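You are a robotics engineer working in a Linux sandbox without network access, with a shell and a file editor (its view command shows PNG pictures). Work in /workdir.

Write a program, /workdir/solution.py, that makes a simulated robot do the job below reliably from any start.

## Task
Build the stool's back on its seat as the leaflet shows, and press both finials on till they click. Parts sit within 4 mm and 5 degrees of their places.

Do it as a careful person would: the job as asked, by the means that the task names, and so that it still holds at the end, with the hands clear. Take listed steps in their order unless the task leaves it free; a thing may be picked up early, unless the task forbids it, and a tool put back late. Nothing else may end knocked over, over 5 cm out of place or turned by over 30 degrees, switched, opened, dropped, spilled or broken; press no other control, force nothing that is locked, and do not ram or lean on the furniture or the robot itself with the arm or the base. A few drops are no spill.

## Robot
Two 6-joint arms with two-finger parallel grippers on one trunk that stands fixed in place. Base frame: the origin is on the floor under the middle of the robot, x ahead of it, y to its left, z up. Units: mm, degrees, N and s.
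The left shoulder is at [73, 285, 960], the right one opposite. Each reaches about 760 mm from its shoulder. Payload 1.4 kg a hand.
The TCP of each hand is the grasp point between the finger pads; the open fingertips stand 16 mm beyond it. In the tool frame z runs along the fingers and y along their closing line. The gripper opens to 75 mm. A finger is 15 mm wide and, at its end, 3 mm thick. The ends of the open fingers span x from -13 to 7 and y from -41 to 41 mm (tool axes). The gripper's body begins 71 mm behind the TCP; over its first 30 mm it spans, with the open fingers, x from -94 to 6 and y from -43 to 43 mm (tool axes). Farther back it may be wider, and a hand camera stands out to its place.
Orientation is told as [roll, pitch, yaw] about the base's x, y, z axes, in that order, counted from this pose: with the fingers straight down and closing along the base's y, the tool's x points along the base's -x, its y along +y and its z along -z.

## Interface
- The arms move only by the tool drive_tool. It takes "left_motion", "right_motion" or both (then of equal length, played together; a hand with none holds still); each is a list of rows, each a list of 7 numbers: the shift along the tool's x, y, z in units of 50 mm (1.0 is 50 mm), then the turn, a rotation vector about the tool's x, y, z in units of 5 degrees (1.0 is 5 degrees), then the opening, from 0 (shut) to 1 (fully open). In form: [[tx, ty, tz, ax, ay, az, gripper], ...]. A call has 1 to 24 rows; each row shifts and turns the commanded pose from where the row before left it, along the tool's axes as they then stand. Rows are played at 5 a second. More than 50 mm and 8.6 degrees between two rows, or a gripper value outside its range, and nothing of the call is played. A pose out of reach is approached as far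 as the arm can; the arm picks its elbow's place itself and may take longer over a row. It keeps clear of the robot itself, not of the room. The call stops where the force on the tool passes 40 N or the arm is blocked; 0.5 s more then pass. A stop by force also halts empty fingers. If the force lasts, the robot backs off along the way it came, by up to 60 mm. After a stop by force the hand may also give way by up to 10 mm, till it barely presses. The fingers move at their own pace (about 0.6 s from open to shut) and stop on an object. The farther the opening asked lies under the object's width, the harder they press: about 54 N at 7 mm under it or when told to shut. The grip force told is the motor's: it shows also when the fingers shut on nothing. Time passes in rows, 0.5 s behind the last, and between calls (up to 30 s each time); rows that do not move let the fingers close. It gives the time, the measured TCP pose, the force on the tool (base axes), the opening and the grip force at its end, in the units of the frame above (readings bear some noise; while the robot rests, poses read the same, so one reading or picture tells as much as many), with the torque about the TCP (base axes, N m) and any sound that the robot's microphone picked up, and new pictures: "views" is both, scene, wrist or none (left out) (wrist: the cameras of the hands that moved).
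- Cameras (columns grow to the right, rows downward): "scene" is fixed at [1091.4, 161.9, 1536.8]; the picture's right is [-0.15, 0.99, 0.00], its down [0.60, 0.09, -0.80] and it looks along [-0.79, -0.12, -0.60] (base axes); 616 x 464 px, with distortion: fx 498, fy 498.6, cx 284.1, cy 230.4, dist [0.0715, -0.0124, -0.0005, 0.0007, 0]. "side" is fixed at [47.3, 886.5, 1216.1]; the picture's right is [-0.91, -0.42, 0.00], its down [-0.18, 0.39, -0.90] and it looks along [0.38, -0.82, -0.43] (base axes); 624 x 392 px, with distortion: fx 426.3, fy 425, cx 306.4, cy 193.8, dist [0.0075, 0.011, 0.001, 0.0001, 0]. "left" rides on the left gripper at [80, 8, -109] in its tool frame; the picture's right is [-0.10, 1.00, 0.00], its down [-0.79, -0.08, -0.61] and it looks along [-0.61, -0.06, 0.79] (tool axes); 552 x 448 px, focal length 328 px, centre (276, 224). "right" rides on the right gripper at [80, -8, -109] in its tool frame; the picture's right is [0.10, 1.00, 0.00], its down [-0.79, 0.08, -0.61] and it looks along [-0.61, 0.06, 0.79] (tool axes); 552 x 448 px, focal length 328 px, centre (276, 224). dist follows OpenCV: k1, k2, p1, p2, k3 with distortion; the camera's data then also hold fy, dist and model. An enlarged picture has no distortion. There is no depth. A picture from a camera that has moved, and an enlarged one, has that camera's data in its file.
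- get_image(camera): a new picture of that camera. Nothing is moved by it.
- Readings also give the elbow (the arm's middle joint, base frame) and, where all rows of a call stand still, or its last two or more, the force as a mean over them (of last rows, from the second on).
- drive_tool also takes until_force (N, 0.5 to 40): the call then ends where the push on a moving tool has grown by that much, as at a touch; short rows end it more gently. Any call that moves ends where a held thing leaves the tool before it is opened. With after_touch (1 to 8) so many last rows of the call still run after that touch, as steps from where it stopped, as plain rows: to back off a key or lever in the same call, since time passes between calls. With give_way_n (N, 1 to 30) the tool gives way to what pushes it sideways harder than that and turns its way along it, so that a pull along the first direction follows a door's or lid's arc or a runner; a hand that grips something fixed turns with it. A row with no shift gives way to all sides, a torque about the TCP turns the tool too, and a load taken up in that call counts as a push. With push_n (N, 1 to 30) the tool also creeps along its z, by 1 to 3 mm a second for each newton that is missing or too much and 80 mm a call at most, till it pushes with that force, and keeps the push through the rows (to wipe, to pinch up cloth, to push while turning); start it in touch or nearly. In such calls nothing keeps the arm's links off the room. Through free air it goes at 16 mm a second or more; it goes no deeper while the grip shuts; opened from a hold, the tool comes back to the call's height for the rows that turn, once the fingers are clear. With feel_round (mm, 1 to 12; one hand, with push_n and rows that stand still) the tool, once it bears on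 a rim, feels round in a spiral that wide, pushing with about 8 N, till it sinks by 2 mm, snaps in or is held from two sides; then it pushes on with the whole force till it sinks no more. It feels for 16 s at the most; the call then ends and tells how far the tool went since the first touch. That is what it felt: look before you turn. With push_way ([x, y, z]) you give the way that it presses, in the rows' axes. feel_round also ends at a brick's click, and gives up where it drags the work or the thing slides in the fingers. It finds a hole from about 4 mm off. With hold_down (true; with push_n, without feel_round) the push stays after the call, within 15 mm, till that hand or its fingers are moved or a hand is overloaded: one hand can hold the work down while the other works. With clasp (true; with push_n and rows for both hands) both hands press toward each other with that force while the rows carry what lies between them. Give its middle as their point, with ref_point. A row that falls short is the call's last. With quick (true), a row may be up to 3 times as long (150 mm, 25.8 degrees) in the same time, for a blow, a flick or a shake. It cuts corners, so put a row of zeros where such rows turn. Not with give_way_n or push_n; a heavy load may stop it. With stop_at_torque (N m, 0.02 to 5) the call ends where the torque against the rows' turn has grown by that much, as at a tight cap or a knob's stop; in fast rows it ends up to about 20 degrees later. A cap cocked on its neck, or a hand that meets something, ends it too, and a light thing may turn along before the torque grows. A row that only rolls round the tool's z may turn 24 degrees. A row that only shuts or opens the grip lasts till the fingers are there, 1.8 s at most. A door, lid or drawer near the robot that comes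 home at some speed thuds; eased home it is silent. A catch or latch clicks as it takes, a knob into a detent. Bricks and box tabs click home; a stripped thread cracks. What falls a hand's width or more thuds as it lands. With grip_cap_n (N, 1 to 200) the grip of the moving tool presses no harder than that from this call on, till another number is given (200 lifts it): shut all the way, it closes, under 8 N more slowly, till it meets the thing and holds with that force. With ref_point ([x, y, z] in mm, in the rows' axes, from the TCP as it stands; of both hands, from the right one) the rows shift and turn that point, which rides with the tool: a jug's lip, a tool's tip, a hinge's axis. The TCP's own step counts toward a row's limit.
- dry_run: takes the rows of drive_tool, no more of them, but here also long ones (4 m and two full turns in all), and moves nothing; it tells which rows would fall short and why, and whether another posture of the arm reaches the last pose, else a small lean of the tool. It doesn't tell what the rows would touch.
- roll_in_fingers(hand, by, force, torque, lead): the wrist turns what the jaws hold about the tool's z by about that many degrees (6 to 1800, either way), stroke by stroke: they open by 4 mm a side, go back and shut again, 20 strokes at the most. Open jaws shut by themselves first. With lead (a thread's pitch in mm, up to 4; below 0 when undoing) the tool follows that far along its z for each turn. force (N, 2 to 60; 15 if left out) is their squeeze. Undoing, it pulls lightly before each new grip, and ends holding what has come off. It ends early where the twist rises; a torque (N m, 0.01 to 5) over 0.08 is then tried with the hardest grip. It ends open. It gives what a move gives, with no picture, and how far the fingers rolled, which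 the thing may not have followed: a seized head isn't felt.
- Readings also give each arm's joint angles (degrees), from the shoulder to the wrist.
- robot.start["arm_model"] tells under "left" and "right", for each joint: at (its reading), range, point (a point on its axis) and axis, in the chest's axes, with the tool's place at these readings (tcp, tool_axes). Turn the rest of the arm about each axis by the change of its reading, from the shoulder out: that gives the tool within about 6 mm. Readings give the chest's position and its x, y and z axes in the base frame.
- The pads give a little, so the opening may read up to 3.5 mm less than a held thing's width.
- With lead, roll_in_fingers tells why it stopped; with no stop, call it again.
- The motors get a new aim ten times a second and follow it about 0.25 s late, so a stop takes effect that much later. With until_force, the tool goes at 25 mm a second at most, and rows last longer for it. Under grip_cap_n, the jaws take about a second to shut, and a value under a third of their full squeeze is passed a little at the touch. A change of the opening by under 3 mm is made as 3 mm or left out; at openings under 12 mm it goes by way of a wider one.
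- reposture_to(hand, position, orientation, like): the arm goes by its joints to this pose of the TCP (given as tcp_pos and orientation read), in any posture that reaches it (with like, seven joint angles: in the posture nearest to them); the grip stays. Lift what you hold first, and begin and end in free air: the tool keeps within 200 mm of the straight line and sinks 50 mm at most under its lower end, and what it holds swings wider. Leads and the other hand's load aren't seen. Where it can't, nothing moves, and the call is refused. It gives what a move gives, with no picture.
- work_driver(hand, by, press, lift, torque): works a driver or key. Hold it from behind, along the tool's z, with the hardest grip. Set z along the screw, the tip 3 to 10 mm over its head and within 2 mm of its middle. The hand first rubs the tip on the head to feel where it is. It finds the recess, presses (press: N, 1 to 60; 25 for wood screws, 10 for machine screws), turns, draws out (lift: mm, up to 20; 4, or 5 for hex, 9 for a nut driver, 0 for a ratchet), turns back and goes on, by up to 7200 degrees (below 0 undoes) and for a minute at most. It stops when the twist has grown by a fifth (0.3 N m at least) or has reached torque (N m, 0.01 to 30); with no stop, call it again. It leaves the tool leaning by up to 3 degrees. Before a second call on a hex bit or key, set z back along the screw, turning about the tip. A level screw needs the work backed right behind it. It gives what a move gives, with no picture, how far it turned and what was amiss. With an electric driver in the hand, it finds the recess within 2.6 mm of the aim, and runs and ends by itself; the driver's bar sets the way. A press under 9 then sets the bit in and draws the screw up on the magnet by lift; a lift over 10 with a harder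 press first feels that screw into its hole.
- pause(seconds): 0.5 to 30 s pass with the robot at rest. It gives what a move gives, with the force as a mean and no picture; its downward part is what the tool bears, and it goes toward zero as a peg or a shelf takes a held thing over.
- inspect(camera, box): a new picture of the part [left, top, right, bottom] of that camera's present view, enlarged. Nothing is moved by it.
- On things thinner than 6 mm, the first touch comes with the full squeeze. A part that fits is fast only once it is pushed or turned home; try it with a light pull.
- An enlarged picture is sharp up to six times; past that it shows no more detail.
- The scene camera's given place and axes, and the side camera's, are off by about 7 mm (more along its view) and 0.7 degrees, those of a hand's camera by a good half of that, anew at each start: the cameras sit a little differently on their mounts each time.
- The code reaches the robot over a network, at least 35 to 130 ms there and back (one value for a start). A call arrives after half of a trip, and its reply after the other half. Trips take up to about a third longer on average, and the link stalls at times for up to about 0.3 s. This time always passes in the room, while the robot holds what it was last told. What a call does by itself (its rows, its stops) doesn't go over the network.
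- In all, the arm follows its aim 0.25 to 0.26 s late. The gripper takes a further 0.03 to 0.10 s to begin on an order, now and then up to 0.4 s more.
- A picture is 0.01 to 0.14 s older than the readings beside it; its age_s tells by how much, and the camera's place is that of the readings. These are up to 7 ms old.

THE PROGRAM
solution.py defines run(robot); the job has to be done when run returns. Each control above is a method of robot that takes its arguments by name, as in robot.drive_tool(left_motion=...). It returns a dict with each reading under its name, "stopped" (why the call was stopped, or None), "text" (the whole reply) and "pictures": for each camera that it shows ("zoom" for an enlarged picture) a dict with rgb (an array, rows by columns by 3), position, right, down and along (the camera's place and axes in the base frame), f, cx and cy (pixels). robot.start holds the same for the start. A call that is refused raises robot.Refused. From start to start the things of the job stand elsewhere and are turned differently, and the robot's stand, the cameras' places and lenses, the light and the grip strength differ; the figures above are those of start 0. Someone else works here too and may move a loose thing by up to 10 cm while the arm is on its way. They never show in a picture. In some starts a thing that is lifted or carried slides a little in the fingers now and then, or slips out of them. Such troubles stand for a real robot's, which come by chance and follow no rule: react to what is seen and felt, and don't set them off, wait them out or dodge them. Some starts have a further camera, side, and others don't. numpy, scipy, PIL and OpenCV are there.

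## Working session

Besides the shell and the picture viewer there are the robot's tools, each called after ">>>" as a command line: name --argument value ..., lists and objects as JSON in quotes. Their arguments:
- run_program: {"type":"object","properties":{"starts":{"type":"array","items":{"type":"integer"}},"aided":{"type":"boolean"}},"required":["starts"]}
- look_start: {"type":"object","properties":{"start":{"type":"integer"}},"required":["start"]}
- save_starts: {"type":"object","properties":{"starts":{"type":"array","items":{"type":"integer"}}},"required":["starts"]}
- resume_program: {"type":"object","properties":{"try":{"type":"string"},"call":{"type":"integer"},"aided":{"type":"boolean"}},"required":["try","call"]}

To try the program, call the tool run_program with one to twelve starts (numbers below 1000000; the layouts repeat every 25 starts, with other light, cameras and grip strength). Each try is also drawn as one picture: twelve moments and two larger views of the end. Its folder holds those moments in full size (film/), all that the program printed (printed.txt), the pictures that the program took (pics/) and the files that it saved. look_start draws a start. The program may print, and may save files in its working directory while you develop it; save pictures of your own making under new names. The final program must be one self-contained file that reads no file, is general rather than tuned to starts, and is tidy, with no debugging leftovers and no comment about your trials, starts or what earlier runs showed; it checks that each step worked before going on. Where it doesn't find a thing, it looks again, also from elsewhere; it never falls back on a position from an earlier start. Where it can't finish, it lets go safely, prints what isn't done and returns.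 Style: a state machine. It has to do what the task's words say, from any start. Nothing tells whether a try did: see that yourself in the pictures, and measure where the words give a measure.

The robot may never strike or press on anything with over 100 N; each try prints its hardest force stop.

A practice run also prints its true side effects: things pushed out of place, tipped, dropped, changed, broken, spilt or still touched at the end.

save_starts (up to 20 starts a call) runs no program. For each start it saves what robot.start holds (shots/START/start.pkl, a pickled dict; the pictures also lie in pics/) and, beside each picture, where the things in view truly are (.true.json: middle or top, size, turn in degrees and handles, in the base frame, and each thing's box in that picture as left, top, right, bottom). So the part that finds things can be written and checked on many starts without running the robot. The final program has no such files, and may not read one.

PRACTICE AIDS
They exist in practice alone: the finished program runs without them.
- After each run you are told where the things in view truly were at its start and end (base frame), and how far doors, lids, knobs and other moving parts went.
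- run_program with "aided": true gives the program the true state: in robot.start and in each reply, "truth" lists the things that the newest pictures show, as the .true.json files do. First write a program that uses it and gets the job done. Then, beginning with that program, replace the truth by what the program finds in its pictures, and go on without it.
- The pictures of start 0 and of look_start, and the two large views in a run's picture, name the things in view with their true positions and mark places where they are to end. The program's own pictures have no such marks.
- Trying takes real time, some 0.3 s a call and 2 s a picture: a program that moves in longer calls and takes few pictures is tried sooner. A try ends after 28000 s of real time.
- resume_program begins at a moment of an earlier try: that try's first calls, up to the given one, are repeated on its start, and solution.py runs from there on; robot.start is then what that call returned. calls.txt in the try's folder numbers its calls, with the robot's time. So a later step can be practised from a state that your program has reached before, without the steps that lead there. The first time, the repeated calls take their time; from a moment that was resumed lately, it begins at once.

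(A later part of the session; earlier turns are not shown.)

```bash
cd /workdir; cat src/f_job.py
```

```text
# ----------------------------------------------------------------------------------- state machine

SEARCH_SPOTS = [(x, y) for x in (-100, 70, 230) for y in (-450, -220, 0, 330) if x < 200 or y < 100]
SEARCH_TURNS = (0, 35, -35, 15)
SEARCH_ROUND = len(SEARCH_SPOTS) + 1
ASIDE = (0, 20, -20)  # after a setback, the next look is from another side
CLICK = "snap"


class Job:
    """Each state is a method that returns the next state; a Trouble leads to recover."""

    def __init__(self, robot):
        self.bench = Bench(robot)
        self.space, self.planner = self.bench.space, Planner(self.bench.space)
        self.views, self.loose, self.placed = [], [], {}
        self.piece_count, self.rack_places, self.early = 0, [], []
        self.piece = self.move = self.in_hand = self.target = None
        self.lost_at, self.searches = ARC_MIDDLE, Counter()
        self.setbacks, self.anchor = 0, self.find_seat  # the anchor is the state at which work begins anew

    def run(self, state):
        while state is not None:
            try:
                state = state()
            except (Trouble, self.bench.robot.Refused) as trouble:
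                print(trouble)
                self.setbacks += 1
                state = self.recover if self.setbacks < 12 else self.give_up

    # ---- what is known

    @property
    def open_goals(self):
        """The goals that may be worked on now: the next one, or both finials."""
        goals = [goal for goal in GOALS if goal not in self.placed]
        return goals if goals and goals[0].part is FINIAL else goals[:1]

    @property
    def missing(self):
        """The kind of part to search for, if any: one that is needed now, or that was not searched for yet."""
        known = Counter(piece.part for piece in self.loose)
        for part, count in Counter(goal.part for goal in GOALS if goal not in self.placed).items():
            needed = part is self.open_goals[0].part and not known[part]
            if known[part] < count and (needed or self.searches[part] < SEARCH_ROUND):
                return part
        return None

    def note(self, piece, pose):
        piece.pose = pose
        self.space.things[piece.name] = moved_balls(pose, piece.part.balls)

    def add(self, part, pose):
        self.piece_count += 1
        piece = Piece(f"{part.name} no. {self.piece_count}", part, pose)
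        self.loose.append(piece)
        self.note(piece, pose)
        return piece

    def forget(self, piece):
        self.loose.remove(piece)
        self.space.things.pop(piece.name, None)
        if not piece.guessed:
            self.lost_at, self.searches[piece.part] = at(piece.pose, piece.part.middle), 0

    def book(self, piece, goal):
        self.space.things.pop(piece.name, None)
        piece.name = goal.name
        self.note(piece, goal.pose)
        self.loose.remove(piece)
        self.placed[goal], self.setbacks = piece, 0

    def is_new(self, part, pose, ignore=None):
        """Whether no known piece is in this place."""
        others = [balls for name, balls in self.space.things.items() if name != ignore]
        return np.median(ball_distance(apply(pose, part.balls[:, :3]), others)) > 4

    # ---- states: getting to know the bench

    def find_seat(self):
        self.views, self.anchor = [self.bench.find_seat()], self.learn
        return self.learn

    def learn(self):
        for arm in self.bench.arms:
            if not arm.learnt:
                self.bench.park(self.bench.other(arm))
                self.views += self.bench.learn_arm(arm)
        self.anchor = self.survey
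        return self.survey

    def survey(self):
        for part, pose in self.bench.survey(self.views):
            self.add(part, pose).fresh = True
            self.rack_places.append(pose)
        for part, count, views in ((RAIL, 1, self.views[-7:]), (FINIAL, 2, self.views)):
            for pose, _ in find_lying(part, views, *WORK_AREA):
                if count and self.is_new(part, pose):
                    self.add(part, pose)
                    count -= 1
        del self.space.boxes["unseen left"], self.space.boxes["unseen right"]
        self.views, self.anchor = [], self.choose
        self.early = [piece for piece in self.loose if piece.part is FINIAL and self.planner.gets_shut_in(piece)]
        return self.choose

    def choose(self):
        """Picks the next piece and its move."""
        if not self.open_goals:
            return self.finish
        if self.missing:
            return self.search
        self.early = [piece for piece in self.early if piece in self.loose]
        goals = FINIAL_GOALS if self.early else self.open_goals
        pieces = self.early[:1] or [piece for piece in self.loose if piece.part is goals[0].part]
        pieces = [piece for piece in pieces if not piece.racked][:1] or pieces
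        fresh = [piece for piece in pieces if piece.fresh]
        if not fresh:
            self.piece = pieces[0]
            return self.look
        if goals[0].part is not FINIAL and goals[0].holds(fresh[0].pose):
            self.book(fresh[0], goals[0])
            return self.choose
        self.move = self.planner.plan(fresh, goals)
        if self.move is None:
            self.early = []
            for piece in pieces:
                piece.fresh = False
            self.loose.append(self.loose.pop(self.loose.index(pieces[0])))
            raise Trouble(f"no way was found to move a {goals[0].part.name}")
        self.piece = self.move.piece
        return self.take

    def look(self):
        """Looks closely at a loose piece, which may have been moved."""
        piece, part = self.piece, self.piece.part
        middle, points = at(piece.pose, part.middle), apply(piece.pose, part.balls[:, :3] + 6 * UP)
        elevation, distance, turn = {FINIAL: (58, 250, 30), RAIL: (58, 420, 20)}.get(part, (52, 330, 25))
        turns = np.add([-turn, turn], ASIDE[self.setbacks % 3])
        views = [self.bench.look_down(middle, turn, elevation, distance, see=points, ignore=[piece.name]) for turn in turns]
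        views = [view for view in views if view]
        pose, quality = settle(part, views, piece.pose) if views else (piece.pose, 0)
        if quality < CERTAIN:
            others = [pair for pair in find_lying(part, views, middle[:2] - 170, middle[:2] + 170)
                      if self.is_new(part, pair[0], piece.name)]
            pose, quality = max([(pose, quality)] + others, key=lambda pair: pair[1])
        if quality < SURE:
            self.forget(piece)
            if piece.guessed:
                return self.choose
            raise Trouble(f"the {part.name} is not where it was")
        piece.fresh, piece.guessed = norm(at(pose, part.middle) - middle) < 45, False
        self.note(piece, pose)
        return self.choose

    def search(self):
        """Looks over the bench for a missing piece, place by place, and from another side each time."""
        part = self.missing
        rounds, number = divmod(self.searches[part], SEARCH_ROUND)
        if rounds == len(SEARCH_TURNS):
            print(f"a {part.name} was not found")
            return self.give_up
        self.searches[part] += 1
        spots = [self.lost_at[:2]] + sorted(SEARCH_SPOTS, key=lambda spot: norm(spot - self.lost_at[:2]))
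        view = self.bench.look_down(np.r_[spots[number], TABLE], SEARCH_TURNS[rounds], 62, 430)
        found = find_lying(part, [view], *WORK_AREA) if view else []
        if view and part in (SPINDLE, POST):
            upright = self.rack_places + [goal.pose for goal in PEG_GOALS.values()]
            found += [settle(part, [view], pose, 10) for pose in upright
                      if self.is_new(part, pose) and share_shown(part, view, pose) > 0.5]
        found = [pair for pair in found if pair[1] > (SURE + CERTAIN) / 2 and self.is_new(part, pair[0])]
        if not found:
            return self.choose
        self.piece = self.add(part, max(found, key=lambda pair: pair[1])[0])
        self.piece.guessed = True
        return self.look

    # ---- the piece in the hand

    def hold(self, in_hand):
        self.in_hand, arm, part = in_hand, self.move.arm, self.piece.part
        arm.load, arm.weight = (np.zeros((0, 4)), 0) if in_hand is None else (moved_balls(in_hand, part.balls), part.weight)

    @property
    def held_pose(self):
        return self.move.arm.pose_at(self.move.arm.joints) @ self.in_hand

    @property
    def height(self):
        """How far the held piece is above its target."""
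        return (at(self.held_pose, self.piece.part.middle) - at(self.target, self.piece.part.middle))[2]

    def hand_for(self, rise):
        """The hand's pose that holds the piece at this height over its target."""
        return frame(rise * UP) @ self.target @ inverse(self.in_hand)

    def carry(self, poses, rise):
        """Takes the held piece to rise above the first of these poses at which the hand can put it down."""
        arm = self.move.arm
        for pose in poses:
            cost, hand = self.planner.rate(arm, self.piece, [pose], inverse(self.in_hand)[None], rise)
            if np.isfinite(cost[0, 0]):
                self.target = hand[0, 0] @ self.in_hand
                return self.bench.travel(arm, self.hand_for(rise))
        raise Trouble(f"the {self.piece.part.name} cannot be put there as it is held")

    def measure(self, doubt):
        """Finds how the held piece sits in the hand; it may have slid."""
        arm, part = self.move.arm, self.piece.part
        if arm.empty:
            raise Trouble(f"the {part.name} has slipped out")
        views, about = self.both_views(self.held_pose), frame(place(arm.pose)) @ spun(bearing(arm.pose[:3, 1]) - 90)
        spread = np.array([1.5, 1.2, 1.5, 0.5, 3 if part is FINIAL else 1, 0 if part.turned else 0.6])
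        pose, quality = fit(part, views, self.held_pose, spread * [doubt, 1, doubt, 1.5, doubt, 1.5], about)
        if quality < (SURE + CERTAIN) / 2 or doubt > 1:
            slid = fit(part, views, self.held_pose, spread * [6, 1.5, 6, 3, 8, 3], about, 28)
            pose, quality = slid if slid[1] > quality + 0.03 else (pose, quality)
        if quality < (SURE if part is FINIAL else PLAIN):
            raise Trouble(f"the held {part.name} is not seen")
        self.hold(inverse(arm.pose_at(arm.joints)) @ pose)
        joints = arm.solve(self.hand_for(0))
        if room(joints) < 2 or self.space.clearance(arm, joints, ignore=["left", "right"], laden=False) < -2:
            raise Trouble(f"the {part.name} has turned in the fingers")

    def let_go(self):
        arm, piece = self.move.arm, self.piece
        arm.grip(piece.part.width + SPARE)
        self.hold(None)
        self.note(piece, self.target)
        arm.back_off()

    def last_look(self):
        """Where the hand's camera sees the piece; pegs in the rack are first placed by all of them together."""
        piece, part, pose = self.piece, self.piece.part, self.piece.pose
        group = [each for each in self.loose if each.racked] if piece.racked else [piece]
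        view = self.bench.picture(self.move.arm, ignore=[each.name for each in group])
        spread = {FINIAL: [5, 5, 1.5, 0, 0, 0], RAIL: [5, 5, 1.5, 0.4, 0.4, 1.5]}.get(part, [5, 5, 1.5, 0.5, 0.5, 2.5])
        if piece.racked:
            pegs = joined([(each.part, each.pose) for each in group])
            pose = fit(pegs, [view], np.eye(4), [6, 6, 2.5, 0.3, 0.3, 0.7], frame(at(pose, part.middle)))[0] @ pose
            spread = [0.8, 0.8, 0.3, 0.4, 0.4, 0]
        pose, quality = fit(part, [view], pose, spread)
        if quality < (PLAIN if piece.racked else SURE):
            raise Trouble(f"the {part.name} is not seen in front of the hand")
        return pose

    def post_observer(self):
        """Sets the other hand's camera where it sees the piece meet its mate from the side."""
        arm, goal = self.move.arm, self.move.goal
        observer, marks = self.bench.other(arm), apply(goal.pose, goal.marks) + goal.entry * UP
        middle, observer.opening = marks.mean(0), FULL_OPENING
        behind = bearing(place(arm.pose @ arm.lens()) - middle)
        azimuth = min(behind + 75, behind - 75, key=lambda side: abs(wrap(side - bearing(observer.foot - middle))))
        azimuth += ASIDE[self.move.failures % 3]
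        see = (marks[:, None] + np.outer([1, 8, 20, 35], UP)).reshape(-1, 3)
        wishes = [(middle + 40 * heading(0), bearing(observer.foot - middle), 28, 430)] if goal is RAIL_GOAL else []
        wishes += [(middle + 25 * UP, azimuth, 22, 290), (middle + 25 * UP, bearing(observer.foot - middle), 30, 330)]
        ahead = arm.solve(np.array([self.hand_for(0), self.hand_for(0) @ frame([0, 0, -BACK_OFF])]))
        arm.ahead = ahead[room(ahead) > 0]
        try:
            if not any(self.bench.go_look(observer, *wish, above=13, see=see) for wish in wishes):
                raise Trouble("the other camera finds no place to watch from")
        finally:
            arm.ahead = ahead[:0]

    def both_views(self, pose):
        """Views of the piece near this pose by both hands, each tied to what the piece is to meet."""
        arm, piece, goal = self.move.arm, self.piece, self.move.goal
        marks, balls = apply(goal.pose, goal.marks) + goal.entry * UP, moved_balls(pose, piece.part.balls)
        around = np.vstack([marks - (60 if goal.mates else 20) * UP, balls[:, :3]])
        views = [self.bench.picture(arm, ignore=[piece.name]), self.bench.picture(self.bench.other(arm), around, [piece.name])]
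        for view in views:
            if not goal.mates:
                register(view, [hole for hole, each in PEG_GOALS.items() if each not in self.placed], least=1)
            view.screens.append(balls + [0, 0, 0, 3])
            for mate, spread in goal.mates:
                found, quality = fit(mate, [view], np.eye(4), spread, frame(marks.mean(0)))
                if quality > PLAIN:
                    view.correction = inverse(found) @ view.correction
            view.screens.pop()
        return views

    # ---- states: moving a piece

    def take(self):
        piece, part, arm, hand = self.piece, self.piece.part, self.move.arm, self.move.hand
        arm.opening, piece.fresh = part.width + SPARE, False
        arm.shunned.append(hand)
        self.bench.travel(arm, hand @ frame([0, 0, -BACK_OFF]))
        hand = self.last_look() @ inverse(piece.pose) @ hand
        arm.glide_to(hand @ frame([0, 0, -12]), 16)
        arm.approach(hand, -12 * hand[:3, 2], 1.8, slack=0 if part is FINIAL else 0.7)
        if norm(place(arm.pose) - place(hand)) > (4.5 if part is FINIAL else 9):
            raise Trouble(f"the hand does not get to the {part.name}")
        arm.grip(0)
        if not -5.5 < arm.width - part.width < (11 if part is FINIAL else 3):
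            raise Trouble(f"the {part.name} was not gripped")
        off = inverse(arm.pose_at(arm.joints)) @ hand
        self.hold(frame(place(off) * [1, 0, 1], turn_of(off) * [0, 1, 0]) @ inverse(self.move.grasp))
        del self.space.things[piece.name], arm.shunned[-1]
        for _ in range(4):
            arm.rise(LIFT)
            if self.space.gap(moved_balls(self.held_pose, part.balls)) > 5:
                break
        return self.line_up if self.move.stop is None else self.set_down

    def set_down(self):
        """Puts the piece down at a stop, to take it anew."""
        arm, piece = self.move.arm, self.piece
        stops, costs = self.planner.stops(piece)
        self.carry([self.move.stop] * (self.move.stop is not None) + list(stops[np.argsort(costs)]), 30)
        arm.glide_to(self.hand_for(-2), 6, grip_cap_n=6 if piece.part.turned else 200)
        for _ in range(2):
            if self.height > 0.5:
                arm.shift(-5 * UP, 4)
        self.let_go()
        self.early = [other for other in self.early if other is not piece]
        self.loose.insert(0, self.loose.pop(self.loose.index(piece)))
        return self.choose

    def line_up(self):
        """Brings the piece over its place and lines it up with both cameras."""
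        arm, goal = self.move.arm, self.move.goal
        self.carry([goal.pose], goal.entry + 25)
        self.post_observer()
        self.measure(2.5)
        for attempt in range(8):
            arm.approach(self.hand_for(goal.entry + 6), 18 * UP, 0.75 * goal.tolerance, apply(self.in_hand, goal.marks), 0.7)
            if self.height > goal.entry + 15:
                break
            self.measure(1)
            misses = apply(self.held_pose, goal.marks) - apply(goal.pose, goal.marks)
            if (norm(misses[:, :2]).max() < goal.tolerance * (1 + attempt / 5) and self.height > goal.entry
                    and lean(self.held_pose) < (6 if goal.part is FINIAL else 2)):
                return self.lower
        raise Trouble(f"the {goal.name} cannot be lined up")

    def lower(self):
        """Lowers the piece into its place; the hand stays high or goes aside if it has missed."""
        arm, goal = self.move.arm, self.move.goal
        arm.sink(self.hand_for(0), 1.5, grip_cap_n=goal.part.light_grip)
        depth, aside = goal.entry - self.height, norm((place(arm.pose) - place(self.hand_for(0)))[:2])
        if depth > 0.35 * goal.entry and aside < 0.45 * depth:
            return self.press if goal.part is FINIAL else self.check
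        arm.grip(0)
        arm.glide_to(self.hand_for(goal.entry + 25), 6)
        raise Trouble(f"the {goal.name} does not go in")

    def press(self):
        """Pushes the finial down, harder and harder, till it clicks."""
        arm = self.move.arm
        rest, arm.heard = arm.joints, ""
        with suppress(Trouble):
            for force in range(10, 35, 4):
                if CLICK not in arm.heard:
                    arm.lean_on(rest, force)
        with suppress(Trouble):
            arm.lean_on(rest, 0)
        if CLICK not in arm.heard:
            raise Trouble("the finial does not click")
        self.book(self.piece, self.move.goal)
        self.let_go()
        return self.choose

    def check(self):
        """Lets go and makes sure that the piece sits in its place."""
        piece, goal = self.piece, self.move.goal
        self.let_go()
        spread = [1.5, 1.5, 5, 1.5, 1.5, 0 if piece.part.turned else 0.7]
        pose, quality = fit(piece.part, self.both_views(self.target), self.target, spread, frame(at(goal.pose, goal.marks.mean(0))))
        if quality < PLAIN or not goal.holds(pose):
            self.note(piece, pose)
            raise Trouble(f"the {goal.name} does not sit right")
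        self.book(piece, goal)
        return self.choose

    # ---- states: setbacks and the end

    def recover(self):
        """Brings the hands into free air. A held piece gets two more tries, then it is put down; a lost one is searched for."""
        reply = self.bench.robot.pause(seconds=1.0)
        for arm in self.bench.arms:
            arm.read(reply)
        if self.in_hand is not None and self.move.arm.empty:
            self.piece.pose = self.held_pose
            self.forget(self.piece)
            self.hold(None)
        if self.in_hand is not None:
            self.move.failures += 1
            self.move.arm.grip(0)
            if self.space.clearance(self.move.arm, self.move.arm.joints) < 15:
                self.move.arm.rise(LIFT)
            return self.line_up if self.move.stop is None and self.move.failures < 3 else self.set_down
        for arm in self.bench.arms:
            if self.space.clearance(arm, arm.joints) < 15 or arm.opening == 0:
                arm.grip(max(arm.opening, min(arm.width + SPARE, FULL_OPENING)))
                arm.back_off()
        return self.anchor

    def give_up(self):
        print("not done:", ", ".join(goal.name for goal in GOALS if goal not in self.placed))
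        if self.in_hand is not None:
            with suppress(Trouble, self.bench.robot.Refused):
                self.set_down()
        if self.in_hand is not None:
            self.target = self.held_pose
            with suppress(Trouble, self.bench.robot.Refused):
                balls = moved_balls(self.target, self.piece.part.balls)
                self.move.arm.shift((self.space.ground(balls[:, :3]) + balls[:, 3] - balls[:, 2]).max() * UP, 6)
            with suppress(Trouble, self.bench.robot.Refused):
                self.let_go()
        return self.finish

    def finish(self):
        for arm in self.bench.arms:
            with suppress(Trouble, self.bench.robot.Refused):
                self.bench.park(arm)
        return None


def run(robot):
    job = Job(robot)
    job.run(job.find_seat)
```

```bash
cd /workdir; cat src/dbg.py; cat dev/hole.py; cat tools/kin.py
```

```text
# ===== development only
import pickle, traceback, time, io, base64, zlib, sys
np.set_printoptions(precision=1, suppress=True, linewidth=200)
_print=print; TRACE=[]; NOTES=[]
def print(*a,file=None,**k):
    if JOB[0] is not None and not JOB[0].bench.robot.real: return _print(*a,**k)
    t=' '.join(str(x) for x in a); TRACE.append(t)
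    if not t.startswith(' ') and t.split()[0] not in 'FIND_SEAT LEARN SURVEY LOOK TAKE LINE_UP LOWER CHECK SET_DOWN PRESS FINISH RECOVER left right'.split() or 'thud' in t or 'pop' in t: NOTES.append(t[:110])
class Logged:
    def __init__(s, robot):
        s.r = robot; s.start = robot.start; s.Refused = robot.Refused; s.log = []; s.clock = 0
        s.log.append(dict(name='start', kw={}, reply=s.strip(robot.start)))
    def strip(s, r):
        e = {k: v for k, v in r.items() if k != 'pictures'}
        e['pictures'] = {c: {k: v for k, v in p.items() if k != 'rgb'} for c, p in r.get('pictures', {}).items()}
        return e
    def __getattr__(s, name):
        if name.startswith('__'): raise AttributeError(name)
        def call(**kw):
            try: r = getattr(s.r, name)(**kw)
            except s.Refused as e:
                s.log.append(dict(name=name, kw=kw, refused=str(e))); print('REFUSED', name, e); raise
            s.log.append(dict(name=name, kw=kw, reply=s.strip(r)))
            if r.get('stopped'): print('STOPPED', s.n, r['stopped'])
            for k in r:
                if 'out of reach' in k: print(' '*('by 0.0 mm' in str(r[k]))+'SHORT', s.n, k[:5], r[k])
            for l in r.get('text','').split('\n'):
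                if 'leant' in l: print('LEANT', s.n, l)
            for k in r:
                if 'sound' in k or 'hear' in k: print('  SOUND', s.n, k, r[k])
            if 'clock' in r: s.clock = r['clock']
            return r
        return call
    @property
    def n(s): return len(s.log) - 1 + OFFSET
    @property
    def real(s): return type(s.r).__name__ != 'Replay'
    def save(s):
        if s.real: pickle.dump(s.log, open('log.pkl', 'wb')); open('trace.txt','w').write('\n'.join(TRACE)+'\n')
OFFSET = 0; RESUME = None; KEEP = False; FITS = []; STOP_AT = None; JOB = [None]
def show(a):
    print(a.name,len(a.sightings),'zero',a.error[ZERO],'foot',a.foot,'lens',a.error[9:15],'sag',a.error[SAG],'white',a.white*100, *['%d:%.1f'%(len(s.holes),np.sqrt(((s.seen.ravel()-s.linear(a)[0])**2).mean())*FOCAL) for s in a.sightings[:12]])
def ori(p): return 'lean %.1f@%d yaw %.1f'%(lean(p),bearing(p[:3,2]),bearing(p[:3,0]))
_fit=fit
def fit(part,views,pose,spread,about=None,rounds=20):
    r=_fit(part,views,pose,spread,about,rounds)
    if rounds>=20:
        print('   fit',part.name,'#%d'%views[0].arm.robot.n,''.join(v.arm.name[0] for v in views),place(r[0]),'moved',at(r[0],part.middle)-at(pose,part.middle),ori(r[0]),'q %.2f'%r[1])
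    if KEEP and (rounds>=20 or KEEP>1): FITS.append((part,views,pose,r,views[0].arm.robot.n,[v.camera for v in views],[v.shows(apply(r[0],part.outline(place(inverse(r[0])@v.camera))[0])) for v in views]))
    return r
_approach=Arm.approach
def approach(s,pose,back,tolerance,points=((0,0,0),),slack=0.):
    n=s.robot.n; _approach(s,pose,back,tolerance,points,slack); P=np.array(points,float)
    print('   approach',s.name,s.robot.n-n,'miss',*(apply(s.pose_at(s.joints),P)-apply(pose,P)),'bias',s.bias)
Arm.approach=approach
_lean_on=Arm.lean_on
def lean_on(s,rest,force):
    _lean_on(s,rest,force); print('   lean',force,'tcp',place(s.pose_at(s.joints))-place(s.pose_at(rest)),'turn',turn_of(s.pose_at(s.joints)@inverse(s.pose_at(rest))),'F',s.force,'w',s.width)
Arm.lean_on=lean_on
_sink=Arm.sink
def sink(s,pose,force,**o):
    _sink(s,pose,force,**o); print('   sink: tcp off',place(s.pose_at(s.joints))-place(pose),'turn',turn_of(s.pose_at(s.joints)@inverse(pose)),'F',s.force,'w',s.width)
Arm.sink=sink
_let_go=Job.let_go
def let_go(s):
    a=s.move.arm; print('   release: off',at(s.held_pose,s.piece.part.middle)-at(s.target,s.piece.part.middle),ori(s.held_pose),'F',a.force,'w',a.width); _let_go(s)
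Job.let_go=let_go
Arm.force=property(lambda s:np.array(s.reply.get(s.name+'_mean force',s.reply[s.name+'_force'])))
Arm.weight=0; Arm.ahead=np.zeros((0,6)); Arm.shunned=[]; Arm.touching=False; Piece.guessed=False; Arm.heard=''; Arm.learnt=True; Move.failures=0
def named(): return {**{p.name:p for p in (SPINDLE,POST,RAIL,FINIAL)},**{'g '+g.name:g for g in GOALS}}
def dump(job):
    ids={id(v):k for k,v in named().items()}; ids[id(job.bench.robot)]='robot'
    anchor=job.anchor; job.anchor=anchor.__name__
    class P(pickle.Pickler):
        def persistent_id(s,o):
            if isinstance(o,type) and globals().get(o.__name__) is o and o.__module__==Job.__module__: return 'class '+o.__name__
            return ids.get(id(o))
    f=io.BytesIO(); keep=[(a,a.reply) for a in job.bench.arms]
    for a,_ in keep: a.reply={k:v for k,v in a.reply.items() if k!='pictures'}
    P(f,2).dump((job,CHANCE.bit_generator.state))
    for a,r in keep: a.reply=r
    job.anchor=anchor
    return base64.b85encode(zlib.compress(f.getvalue()))
def load(text,robot):
    class U(pickle.Unpickler):
        def persistent_load(s,k): return robot if k=='robot' else globals()[k[6:]] if k.startswith('class ') else named()[k]
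    job,CHANCE.bit_generator.state=U(io.BytesIO(zlib.decompress(base64.b85decode(text)))).load()
    job.anchor=getattr(job,job.__dict__.get('anchor','choose')); job.__dict__.setdefault('searches',Counter())
    for a in job.bench.arms: a.reply=robot.start
    for k,v in Job(robot).__dict__.items() if 'left' in robot.start.get('pictures',{}) and 'right' in robot.start['pictures'] else getattr(Job,'DEFAULTS',{}).items(): job.__dict__.setdefault(k,v)
    return job
def true_things(robot):
    for e in robot.log[::-1]:
        if 'truth' in e.get('reply',{}): return e['reply']['truth']
    return []
def traced(name):
    f=getattr(Job,name)
    def state(s):
        rb=s.bench.robot; m=s.move; extra=''
        if name=='take':
            G=inverse(m.piece.pose)@m.hand
            extra='%s %s at %s cost %.0f tilt %d head %d -> %s'%(m.arm.name,m.piece.name,at(m.piece.pose,m.piece.part.middle),m.cost,(180-lean(m.hand))*(1 if m.hand[2,0]<0 else -1),bearing(m.hand[:3,1])-90,m.goal.name if m.stop is None else (at(m.stop,m.piece.part.middle),round(lean(m.stop))))
        if name!='choose': print('%s #%d t=%.0f'%(name.upper(),rb.n,rb.clock),extra)
        if rb.real and name not in('find_seat','learn','survey'):
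            STATES[rb.n,name]=dump(s); pickle.dump(STATES,open('states.pkl','wb')); rb.save()
        if STOP_AT and STOP_AT(s,name): return None
        r=f(s)
        if name=='learn': [show(a) for a in s.bench.arms]
        if name=='survey':
            print('  boxes',[(k,*b[0][:2].round().tolist(),*b[1][:2].round().tolist()) for k,b in s.space.boxes.items() if 'block' in k])
            print('  ',*['%s %s'%(p.part.name[:3],at(p.pose,p.part.middle)[:2])+(' %d'%bearing(p.pose[:3,2 if p.part.turned else 0]) if p.part in(RAIL,FINIAL) else '') for p in s.loose],'early',[p.name for p in s.early])
        return r
    state.__name__=name; setattr(Job,name,state)
STATES={}
for _n in 'find_seat learn survey choose look search take set_down line_up lower press check recover give_up finish'.split():
    if hasattr(Job,_n): traced(_n)
def run(robot):
    robot=Logged(robot)
    try:
        job=JOB[0]=load(RESUME[1],robot) if RESUME else Job(robot)
        job.run(getattr(job,RESUME[0] if RESUME else 'find_seat'))
        print('END #%d t=%.0f placed %d'%(robot.n,robot.clock,len(job.placed)))
    except Exception: traceback.print_exc(file=sys.stdout)
    finally: robot.save(); _print(' | '.join(NOTES)[-900:])
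def ring(height, radius, angles=np.arange(0, 360, 15)):
    return height * UP + radius * heading(angles)


class Cutout:
    """A square of a view round a point, at right angles to the line of sight; half is its half width in steps."""

    def __init__(self, view, middle, half, step):
        self.middle, self.half, self.step = middle, half, step
        self.axes, self.distance = eye_pose(place(view.camera), middle, 0, 0)[:3, :3], norm(middle - place(view.camera))
        self.points = middle + step * np.stack(np.meshgrid(*[np.arange(-half, half + 1)] * 2), -1) @ self.axes[:, :2].T
        self.red, _, _, self.likeness = cv2.split(view.sample(view.layer("glossy"), view.pixels(self.points)))

    def shape(self, points):
        """The filled outline of these points."""
        rim = (points - self.middle) @ self.axes
        rim = rim[:, :2] / (1 + rim[:, 2:] / self.distance) / self.step + self.half
        rim = cv2.convexHull((16 * rim).astype(np.int32))
        return cv2.fillConvexPoly(np.zeros(self.red.shape, np.uint8), rim, 255, cv2.LINE_AA, 4) / np.float32(255)


def find_hole(view, hole, peg, reach=28):
    """How far from its place the view shows a hole, whose far side a peg may hide; or None."""
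    cut, radius = Cutout(view, HOLES[hole], 72, 0.25), BORES[hole]
    shown = view.frames(cut.points)
    if not shown[cut.half, cut.half]:
        return None
    black, wood = np.percentile(cut.red[shown], [0.7, 30])
    dark = np.clip((0.35 * wood + 0.65 * black - cut.red) / (0.3 * (wood - black) + 1) + 0.5, 0, 1) * shown
    disc = cut.shape(HOLES[hole] + ring(0, radius + CH)) * cut.shape(HOLES[hole] + ring(-CH, radius))
    near = disc * (1 - cut.shape(HOLES[hole] + np.vstack([ring(2, radius + CH), ring(30, radius + CH)])))
    covered, bare = (cv2.matchTemplate(image.astype(np.float32), mask[reach:-reach, reach:-reach], cv2.TM_CCORR) / mask.sum()
                     for image, mask in ((dark, disc), (shown - dark, near)))
    shifts = (cut.points - HOLES[hole])[cut.half - reach:cut.half + reach + 1, cut.half - reach:cut.half + reach + 1]
    match = covered - 0.5 * bare - 0.002 * norm(shifts) ** 2
    global Q; Q=match.max(),black/wood
    return shifts[match > match.max() - 0.02].mean(0) if match.max() > 0.15 and black < 0.4 * wood else None
BORES=np.array([8.3]+[6.3]*6+[8.3]); CH=0.9
"""kin.py [layouts]: runs the job's planning and routing on a kinematic stand-in with perfect perception"""
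import sys,pickle,io,contextlib,time; sys.path.insert(0,'/workdir/tools')
from rp import *; from lay import layout
import glob
def simulate(s,flip=(0,0),moved=None,verbose=False,only=None):
    g=build(*sorted(glob.glob('/workdir/src/[a-y]_*.py'))); globals().update({k:v for k,v in g.items() if k!='run'})
    start=pickle.load(open(f'/workdir/shots/{s}/start.pkl','rb'))
    class Fake:
        class Refused(Exception): pass
        def __init__(r): r.start=start; r.P={n:read_pose(start,n) for n in('left','right')}; r.w={'left':75,'right':75}; r.t=0
        def reply(r):
            d={'stopped':None,'text':'','heard':'snap'}
            for n in r.P:
                d[n+'_tcp_pos']=place(r.P[n]); d[n+'_orientation']=Rotation.from_matrix(r.P[n][:3,:3]*[-1,1,-1]).as_euler('xyz',degrees=True); d[n+'_width']=r.w[n]; d[n+'_joint angles']=[0]*7
            return d
        def drive_tool(r,left_motion=None,right_motion=None,**o):
            n='left' if left_motion else 'right'
            for w in left_motion or right_motion:
                assert norm(np.array(w[:3]))<=1 and norm(np.array(w[3:6]))<=1.72,w
                r.P[n]=r.P[n]@frame(np.array(w[:3])*50,np.array(w[3:6])*5); r.t+=.2
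            r.w[n]=w[6]*75 or job.piece.part.width; r.t+=.6
            return r.reply()
        def pause(r,seconds): r.t+=seconds; return r.reply()
    R=Fake(); job=Job(R); T=layout(s); o=np.array([t['centre'] for t in T if 'seat' in t['name']][0])+[-7.5,0,14]
    for a in job.bench.arms: a.error[:]=0; a.error[SHIFT]=SHOULDERS[a.name]-o
    Arm.drag=lambda s,w:0*w; Arm.bend=lambda s,j,f:np.zeros(6)
    class V:
        def __init__(v,arm): v.arm=arm; v.screens=[]; v.correction=np.eye(4)
    Bench.picture=lambda b,arm,around=None,ignore=():V(arm)
    g['fit']=lambda part,views,pose,*a,**k:(pose,1.); g['settle']=lambda part,views,pose,*a,**k:(pose,1.); g['register']=lambda *a,**k:[]
    job.space.boxes=dict(FIXTURES); job.space.boxes['block 0']=box([-43,-416,TABLE],[148,-224,-3]); job.space.boxes['block 1']=box([-104,-193,TABLE],[-30,-166,-12])
    k=0
    for x,y in [(122.5,-390),(122.5,-250),(-17.5,-250),(122.5,-320),(52.5,-390),(-17.5,-320),(52.5,-250),(52.5,-320)]: job.add(POST if x>100 and y!=-320 else SPINDLE,frame([x,y,RACK_FLOOR])).fresh=True
    for t in T:
        c=np.array(t['centre'])-o
        if 'rail' in t['name']:
            P=spun(t['yaw']+90); job.add(RAIL,frame([c[0],c[1],TABLE])@P@RAIL.lying)
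        elif 'finial' in t['name']:
            if moved is not None: c[:2]=moved[k]
            job.add(FINIAL,frame([c[0],c[1],TABLE])@spun(t['yaw']+180*flip[k])@frame([3.4,0,0])@FINIAL.lying); k+=1
    for a in job.bench.arms: a.sweep(np.array([PARKED]))
    job.anchor=job.choose; job.early=[p for p in job.loose if p.part is FINIAL and job.planner.gets_shut_in(p)]
    if only:
        for goal in GOALS:
            if goal.part.name not in only and not (goal.part is FINIAL) : job.book([p for p in job.loose if p.part is goal.part][0],goal)
        job.early=[]
    log=[]; take=Job.take
    def traced(j):
        m=j.move; log.append('%s%s%.0f%s'%(m.arm.name[0],m.piece.part.name[0].upper(),m.cost,'' if m.stop is None else '*'))
        if verbose: print(m.arm.name,m.piece.name,at(m.piece.pose,m.piece.part.middle).round(),'cost %.0f tilt %d head %d'%(m.cost,(180-lean(m.hand))*(1 if m.hand[2,0]<0 else -1),bearing(m.hand[:3,1])-90),m.goal.name if m.stop is None else (at(m.stop,m.piece.part.middle).round(),round(lean(m.stop))))
        return take(j)
    Job.search=lambda j:print('SEARCH')
    Job.take=traced; out=io.StringIO(); t0=time.time()
    with contextlib.redirect_stdout(sys.stdout if verbose else out): job.run(job.choose)
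    print(s,flip,'placed',len(job.placed),' '.join(log),'t %.0f cpu %.0f'%(R.t,time.time()-t0),dict(Counter(out.getvalue().strip().split('\n'))) if out.getvalue() else '',flush=True)
    return job,g
if __name__=='__main__':
    for s in [int(a) for a in sys.argv[1:] if a.isdigit()] or range(25): simulate(s,(s%2,s//2%2) if 'flip' not in sys.argv else (1-s%2,1-s//2%2),verbose='v' in sys.argv,only=['finial'] if 'fin' in sys.argv else None)
```

```bash
cd /workdir; cp -r src src_026; cat dev/pg.py; cat dev/t53.py | head -60; cat dev/t44.py | head -60; cat tools/sub.py; cat tools/sf.py
```

```text
import sys; sys.path.insert(0,'/workdir/tools')
from rp import *
g=build(*sorted(glob.glob('/workdir/src/[a-y]_*.py'))); globals().update({k:v for k,v in g.items() if not k.startswith('__')})
np.set_printoptions(precision=1,suppress=True,linewidth=200)
class A: pass
class V(View):
    def __init__(s,d):
        s.__dict__.update({k:d[k] for k in('focal','centre','ignore')}); s.screens=list(d['screens']); s.rgb=np.ascontiguousarray(cv2.imread(d['file'])[:,:,::-1]); s.cam=d['camera']; s.correction=np.eye(4); s.arm=A(); s.arm.white=d['white']; s.arm.name=d['name']; s.space=Space([]); s.space.boxes=d['boxes']; s.space.things=d['things']; s.reg=d['reg']
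    camera=property(lambda s:s.correction@s.cam)
def data(files='AB'):
    for f in files: yield from pickle.load(open(f'/workdir/tmp/peg{f}.pkl','rb'))
GOAL={x.name:(h,x) for h,x in PEG_GOALS.items()}
def crop(v,centre,mm,marks,label,size=224):
    c=v.pixels(centre[None])[0]; k=size/(mm*v.focal/norm(place(v.camera)-centre)); M=np.array([[k,0,size/2-k*c[0]],[0,k,size/2-k*c[1]]])
    im=cv2.warpAffine(np.ascontiguousarray(v.rgb[:,:,::-1]),M,(size,size),flags=cv2.INTER_CUBIC)
    for P,col in marks:
        for x in v.pixels(P)@M[:,:2].T+M[:,2]: cv2.circle(im,tuple((x*16).clip(-1e5,1e5).astype(int).tolist()),10,col,-1,cv2.LINE_AA,4)
    im=im[::-1,::-1].copy(); cv2.putText(im,label,(2,12),0,.4,(0,255,255),1); return im,''
import sys; sys.path.insert(0,'/workdir/dev')
from pg import *
R=sum((pickle.load(open(f'tmp/r{f}.pkl','rb')) for f in 'AB'),[]); ims=sum((pickle.load(open(f'tmp/i{f}.pkl','rb')) for f in 'AB'),[])
cv2.imwrite('tmp/a.png',mont(ims[:24],8,224,224))
for part,mid in(('spindle',82),('post',97)):
    for k in('old','whole','low','lowg'):
        X=[r for r in R if r['part']==part and np.isfinite(r['truth'][0])]
        e=np.array([np.r_[at(r[k][0],[0,0,mid]),lean(r[k][0])]-r['truth'] for r in X]); q=[r[k][1] for r in X]
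        print(part,k,len(X),'mean',e.mean(0),'sd',*['%.2f'%x for x in e.std(0)],'n>2.5mm',(norm(e[:,:2])>2.5).sum(),'n>2deg',(abs(e[:,3])>2).sum(),'q',np.percentile(q,[2,10,50,90])*100)
for r in R:
    if r['sink'] and r['part']=='post': print(r['run'][9:],r['n'],*[place(r[k][0])-HOLES[r['h']] for k in('old','whole','low')],r['sink'][16:36])
import sys; sys.path.insert(0,'/workdir/dev')
from t38 import *
ims=[]; Q=[]; t0=time.time()
for i,d in enumerate(data()):
    if d['state']!=sys.argv[1]: continue
    V_=[V(x) for x in d['views']]
    if d['state']=='fit_in':
        if d['tilt'] is None or d['tilt']>10: continue
        out=[]
        for tint in('pale','glossy'):
            FINIAL.tint=tint; p,q=fit(FINIAL,V_,d['pose'],[3.7,3.7,3.7,4,4,0]); out.append('%s %s l%.0f q%.2f'%(tint,at(p,FINIAL.middle).round(1),lean(p),q))
        print(i,d['run'],*out); continue
    p,q=fit_finial(V_,d['pose'],20); Q.append((i,round(q,2),round(d['fit'][1],2)))
    bad=d['tilt'] is not None and abs(d['tilt']-lean(p))>20; old=np.degrees(np.arccos(np.clip(d['fit'][0][:3,2]@p[:3,2],-1,1)))
    if bad or q<0.7 or (old>30 and d['state']=='take'): ims.append(crop(V_[0],p,'%d %s t%s L%d q%.2f o%d'%(i,'BAD'*int(bad),d['tilt'],lean(p),q,old),200))
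if Q: print(np.percentile([q for _,q,_ in Q],[10,25,50,75]),np.percentile([q for _,_,q in Q],[10,25,50,75]),(time.time()-t0)/len(Q)); cv2.imwrite(f'tmp/{sys.argv[1]}.png',mont(ims[:48],8,200,200))
def sub(p,*pairs):
    p='/workdir/src/'+p; s=open(p).read()
    for a,b in pairs:
        assert s.count(a)==1,(p,a,s.count(a)); s=s.replace(a,b)
    open(p,'w').write(s)
"""sf.py RUN call state last: resume from a checkpoint offline with the present code; draws the fits"""
import sys; sys.path.insert(0,'/workdir/tools')
from fits import *
import pickle
def from_state(D,n,state,last,own=False,quiet=False,patch=None):
    D=glob.glob(f'/workdir/runs/{D}*')[0]
    g=build(D+'/solution.py') if own else build(*sorted(glob.glob('/workdir/src/[a-y]_*.py')),'/workdir/src/dbg.py')
    import re; m=re.search(r'OFFSET=(\d+)',open(D+'/solution.py').read()); off=int(m.group(1)) if m else 0
    S=pickle.load(open(D+'/states.pkl','rb')); R=Replay(D,last-off); R.n=n-off; R.start=R.reply(n-off)
    g.update(KEEP=True,RESUME=(state,S[n,state]),OFFSET=n)
    if patch: patch(g)
    with contextlib.redirect_stdout(io.StringIO() if quiet else sys.stdout):
        try: g['run'](R)
        except End as e: print(e)
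    return g
if __name__=='__main__':
    g=from_state(sys.argv[1],int(sys.argv[2]),sys.argv[3],int(sys.argv[4]),own='own' in sys.argv)
    ims=pics(g,lambda n:True); cv2.imwrite('/workdir/tmp/a.png',mont(ims,min(4,len(ims)),448,448))
```

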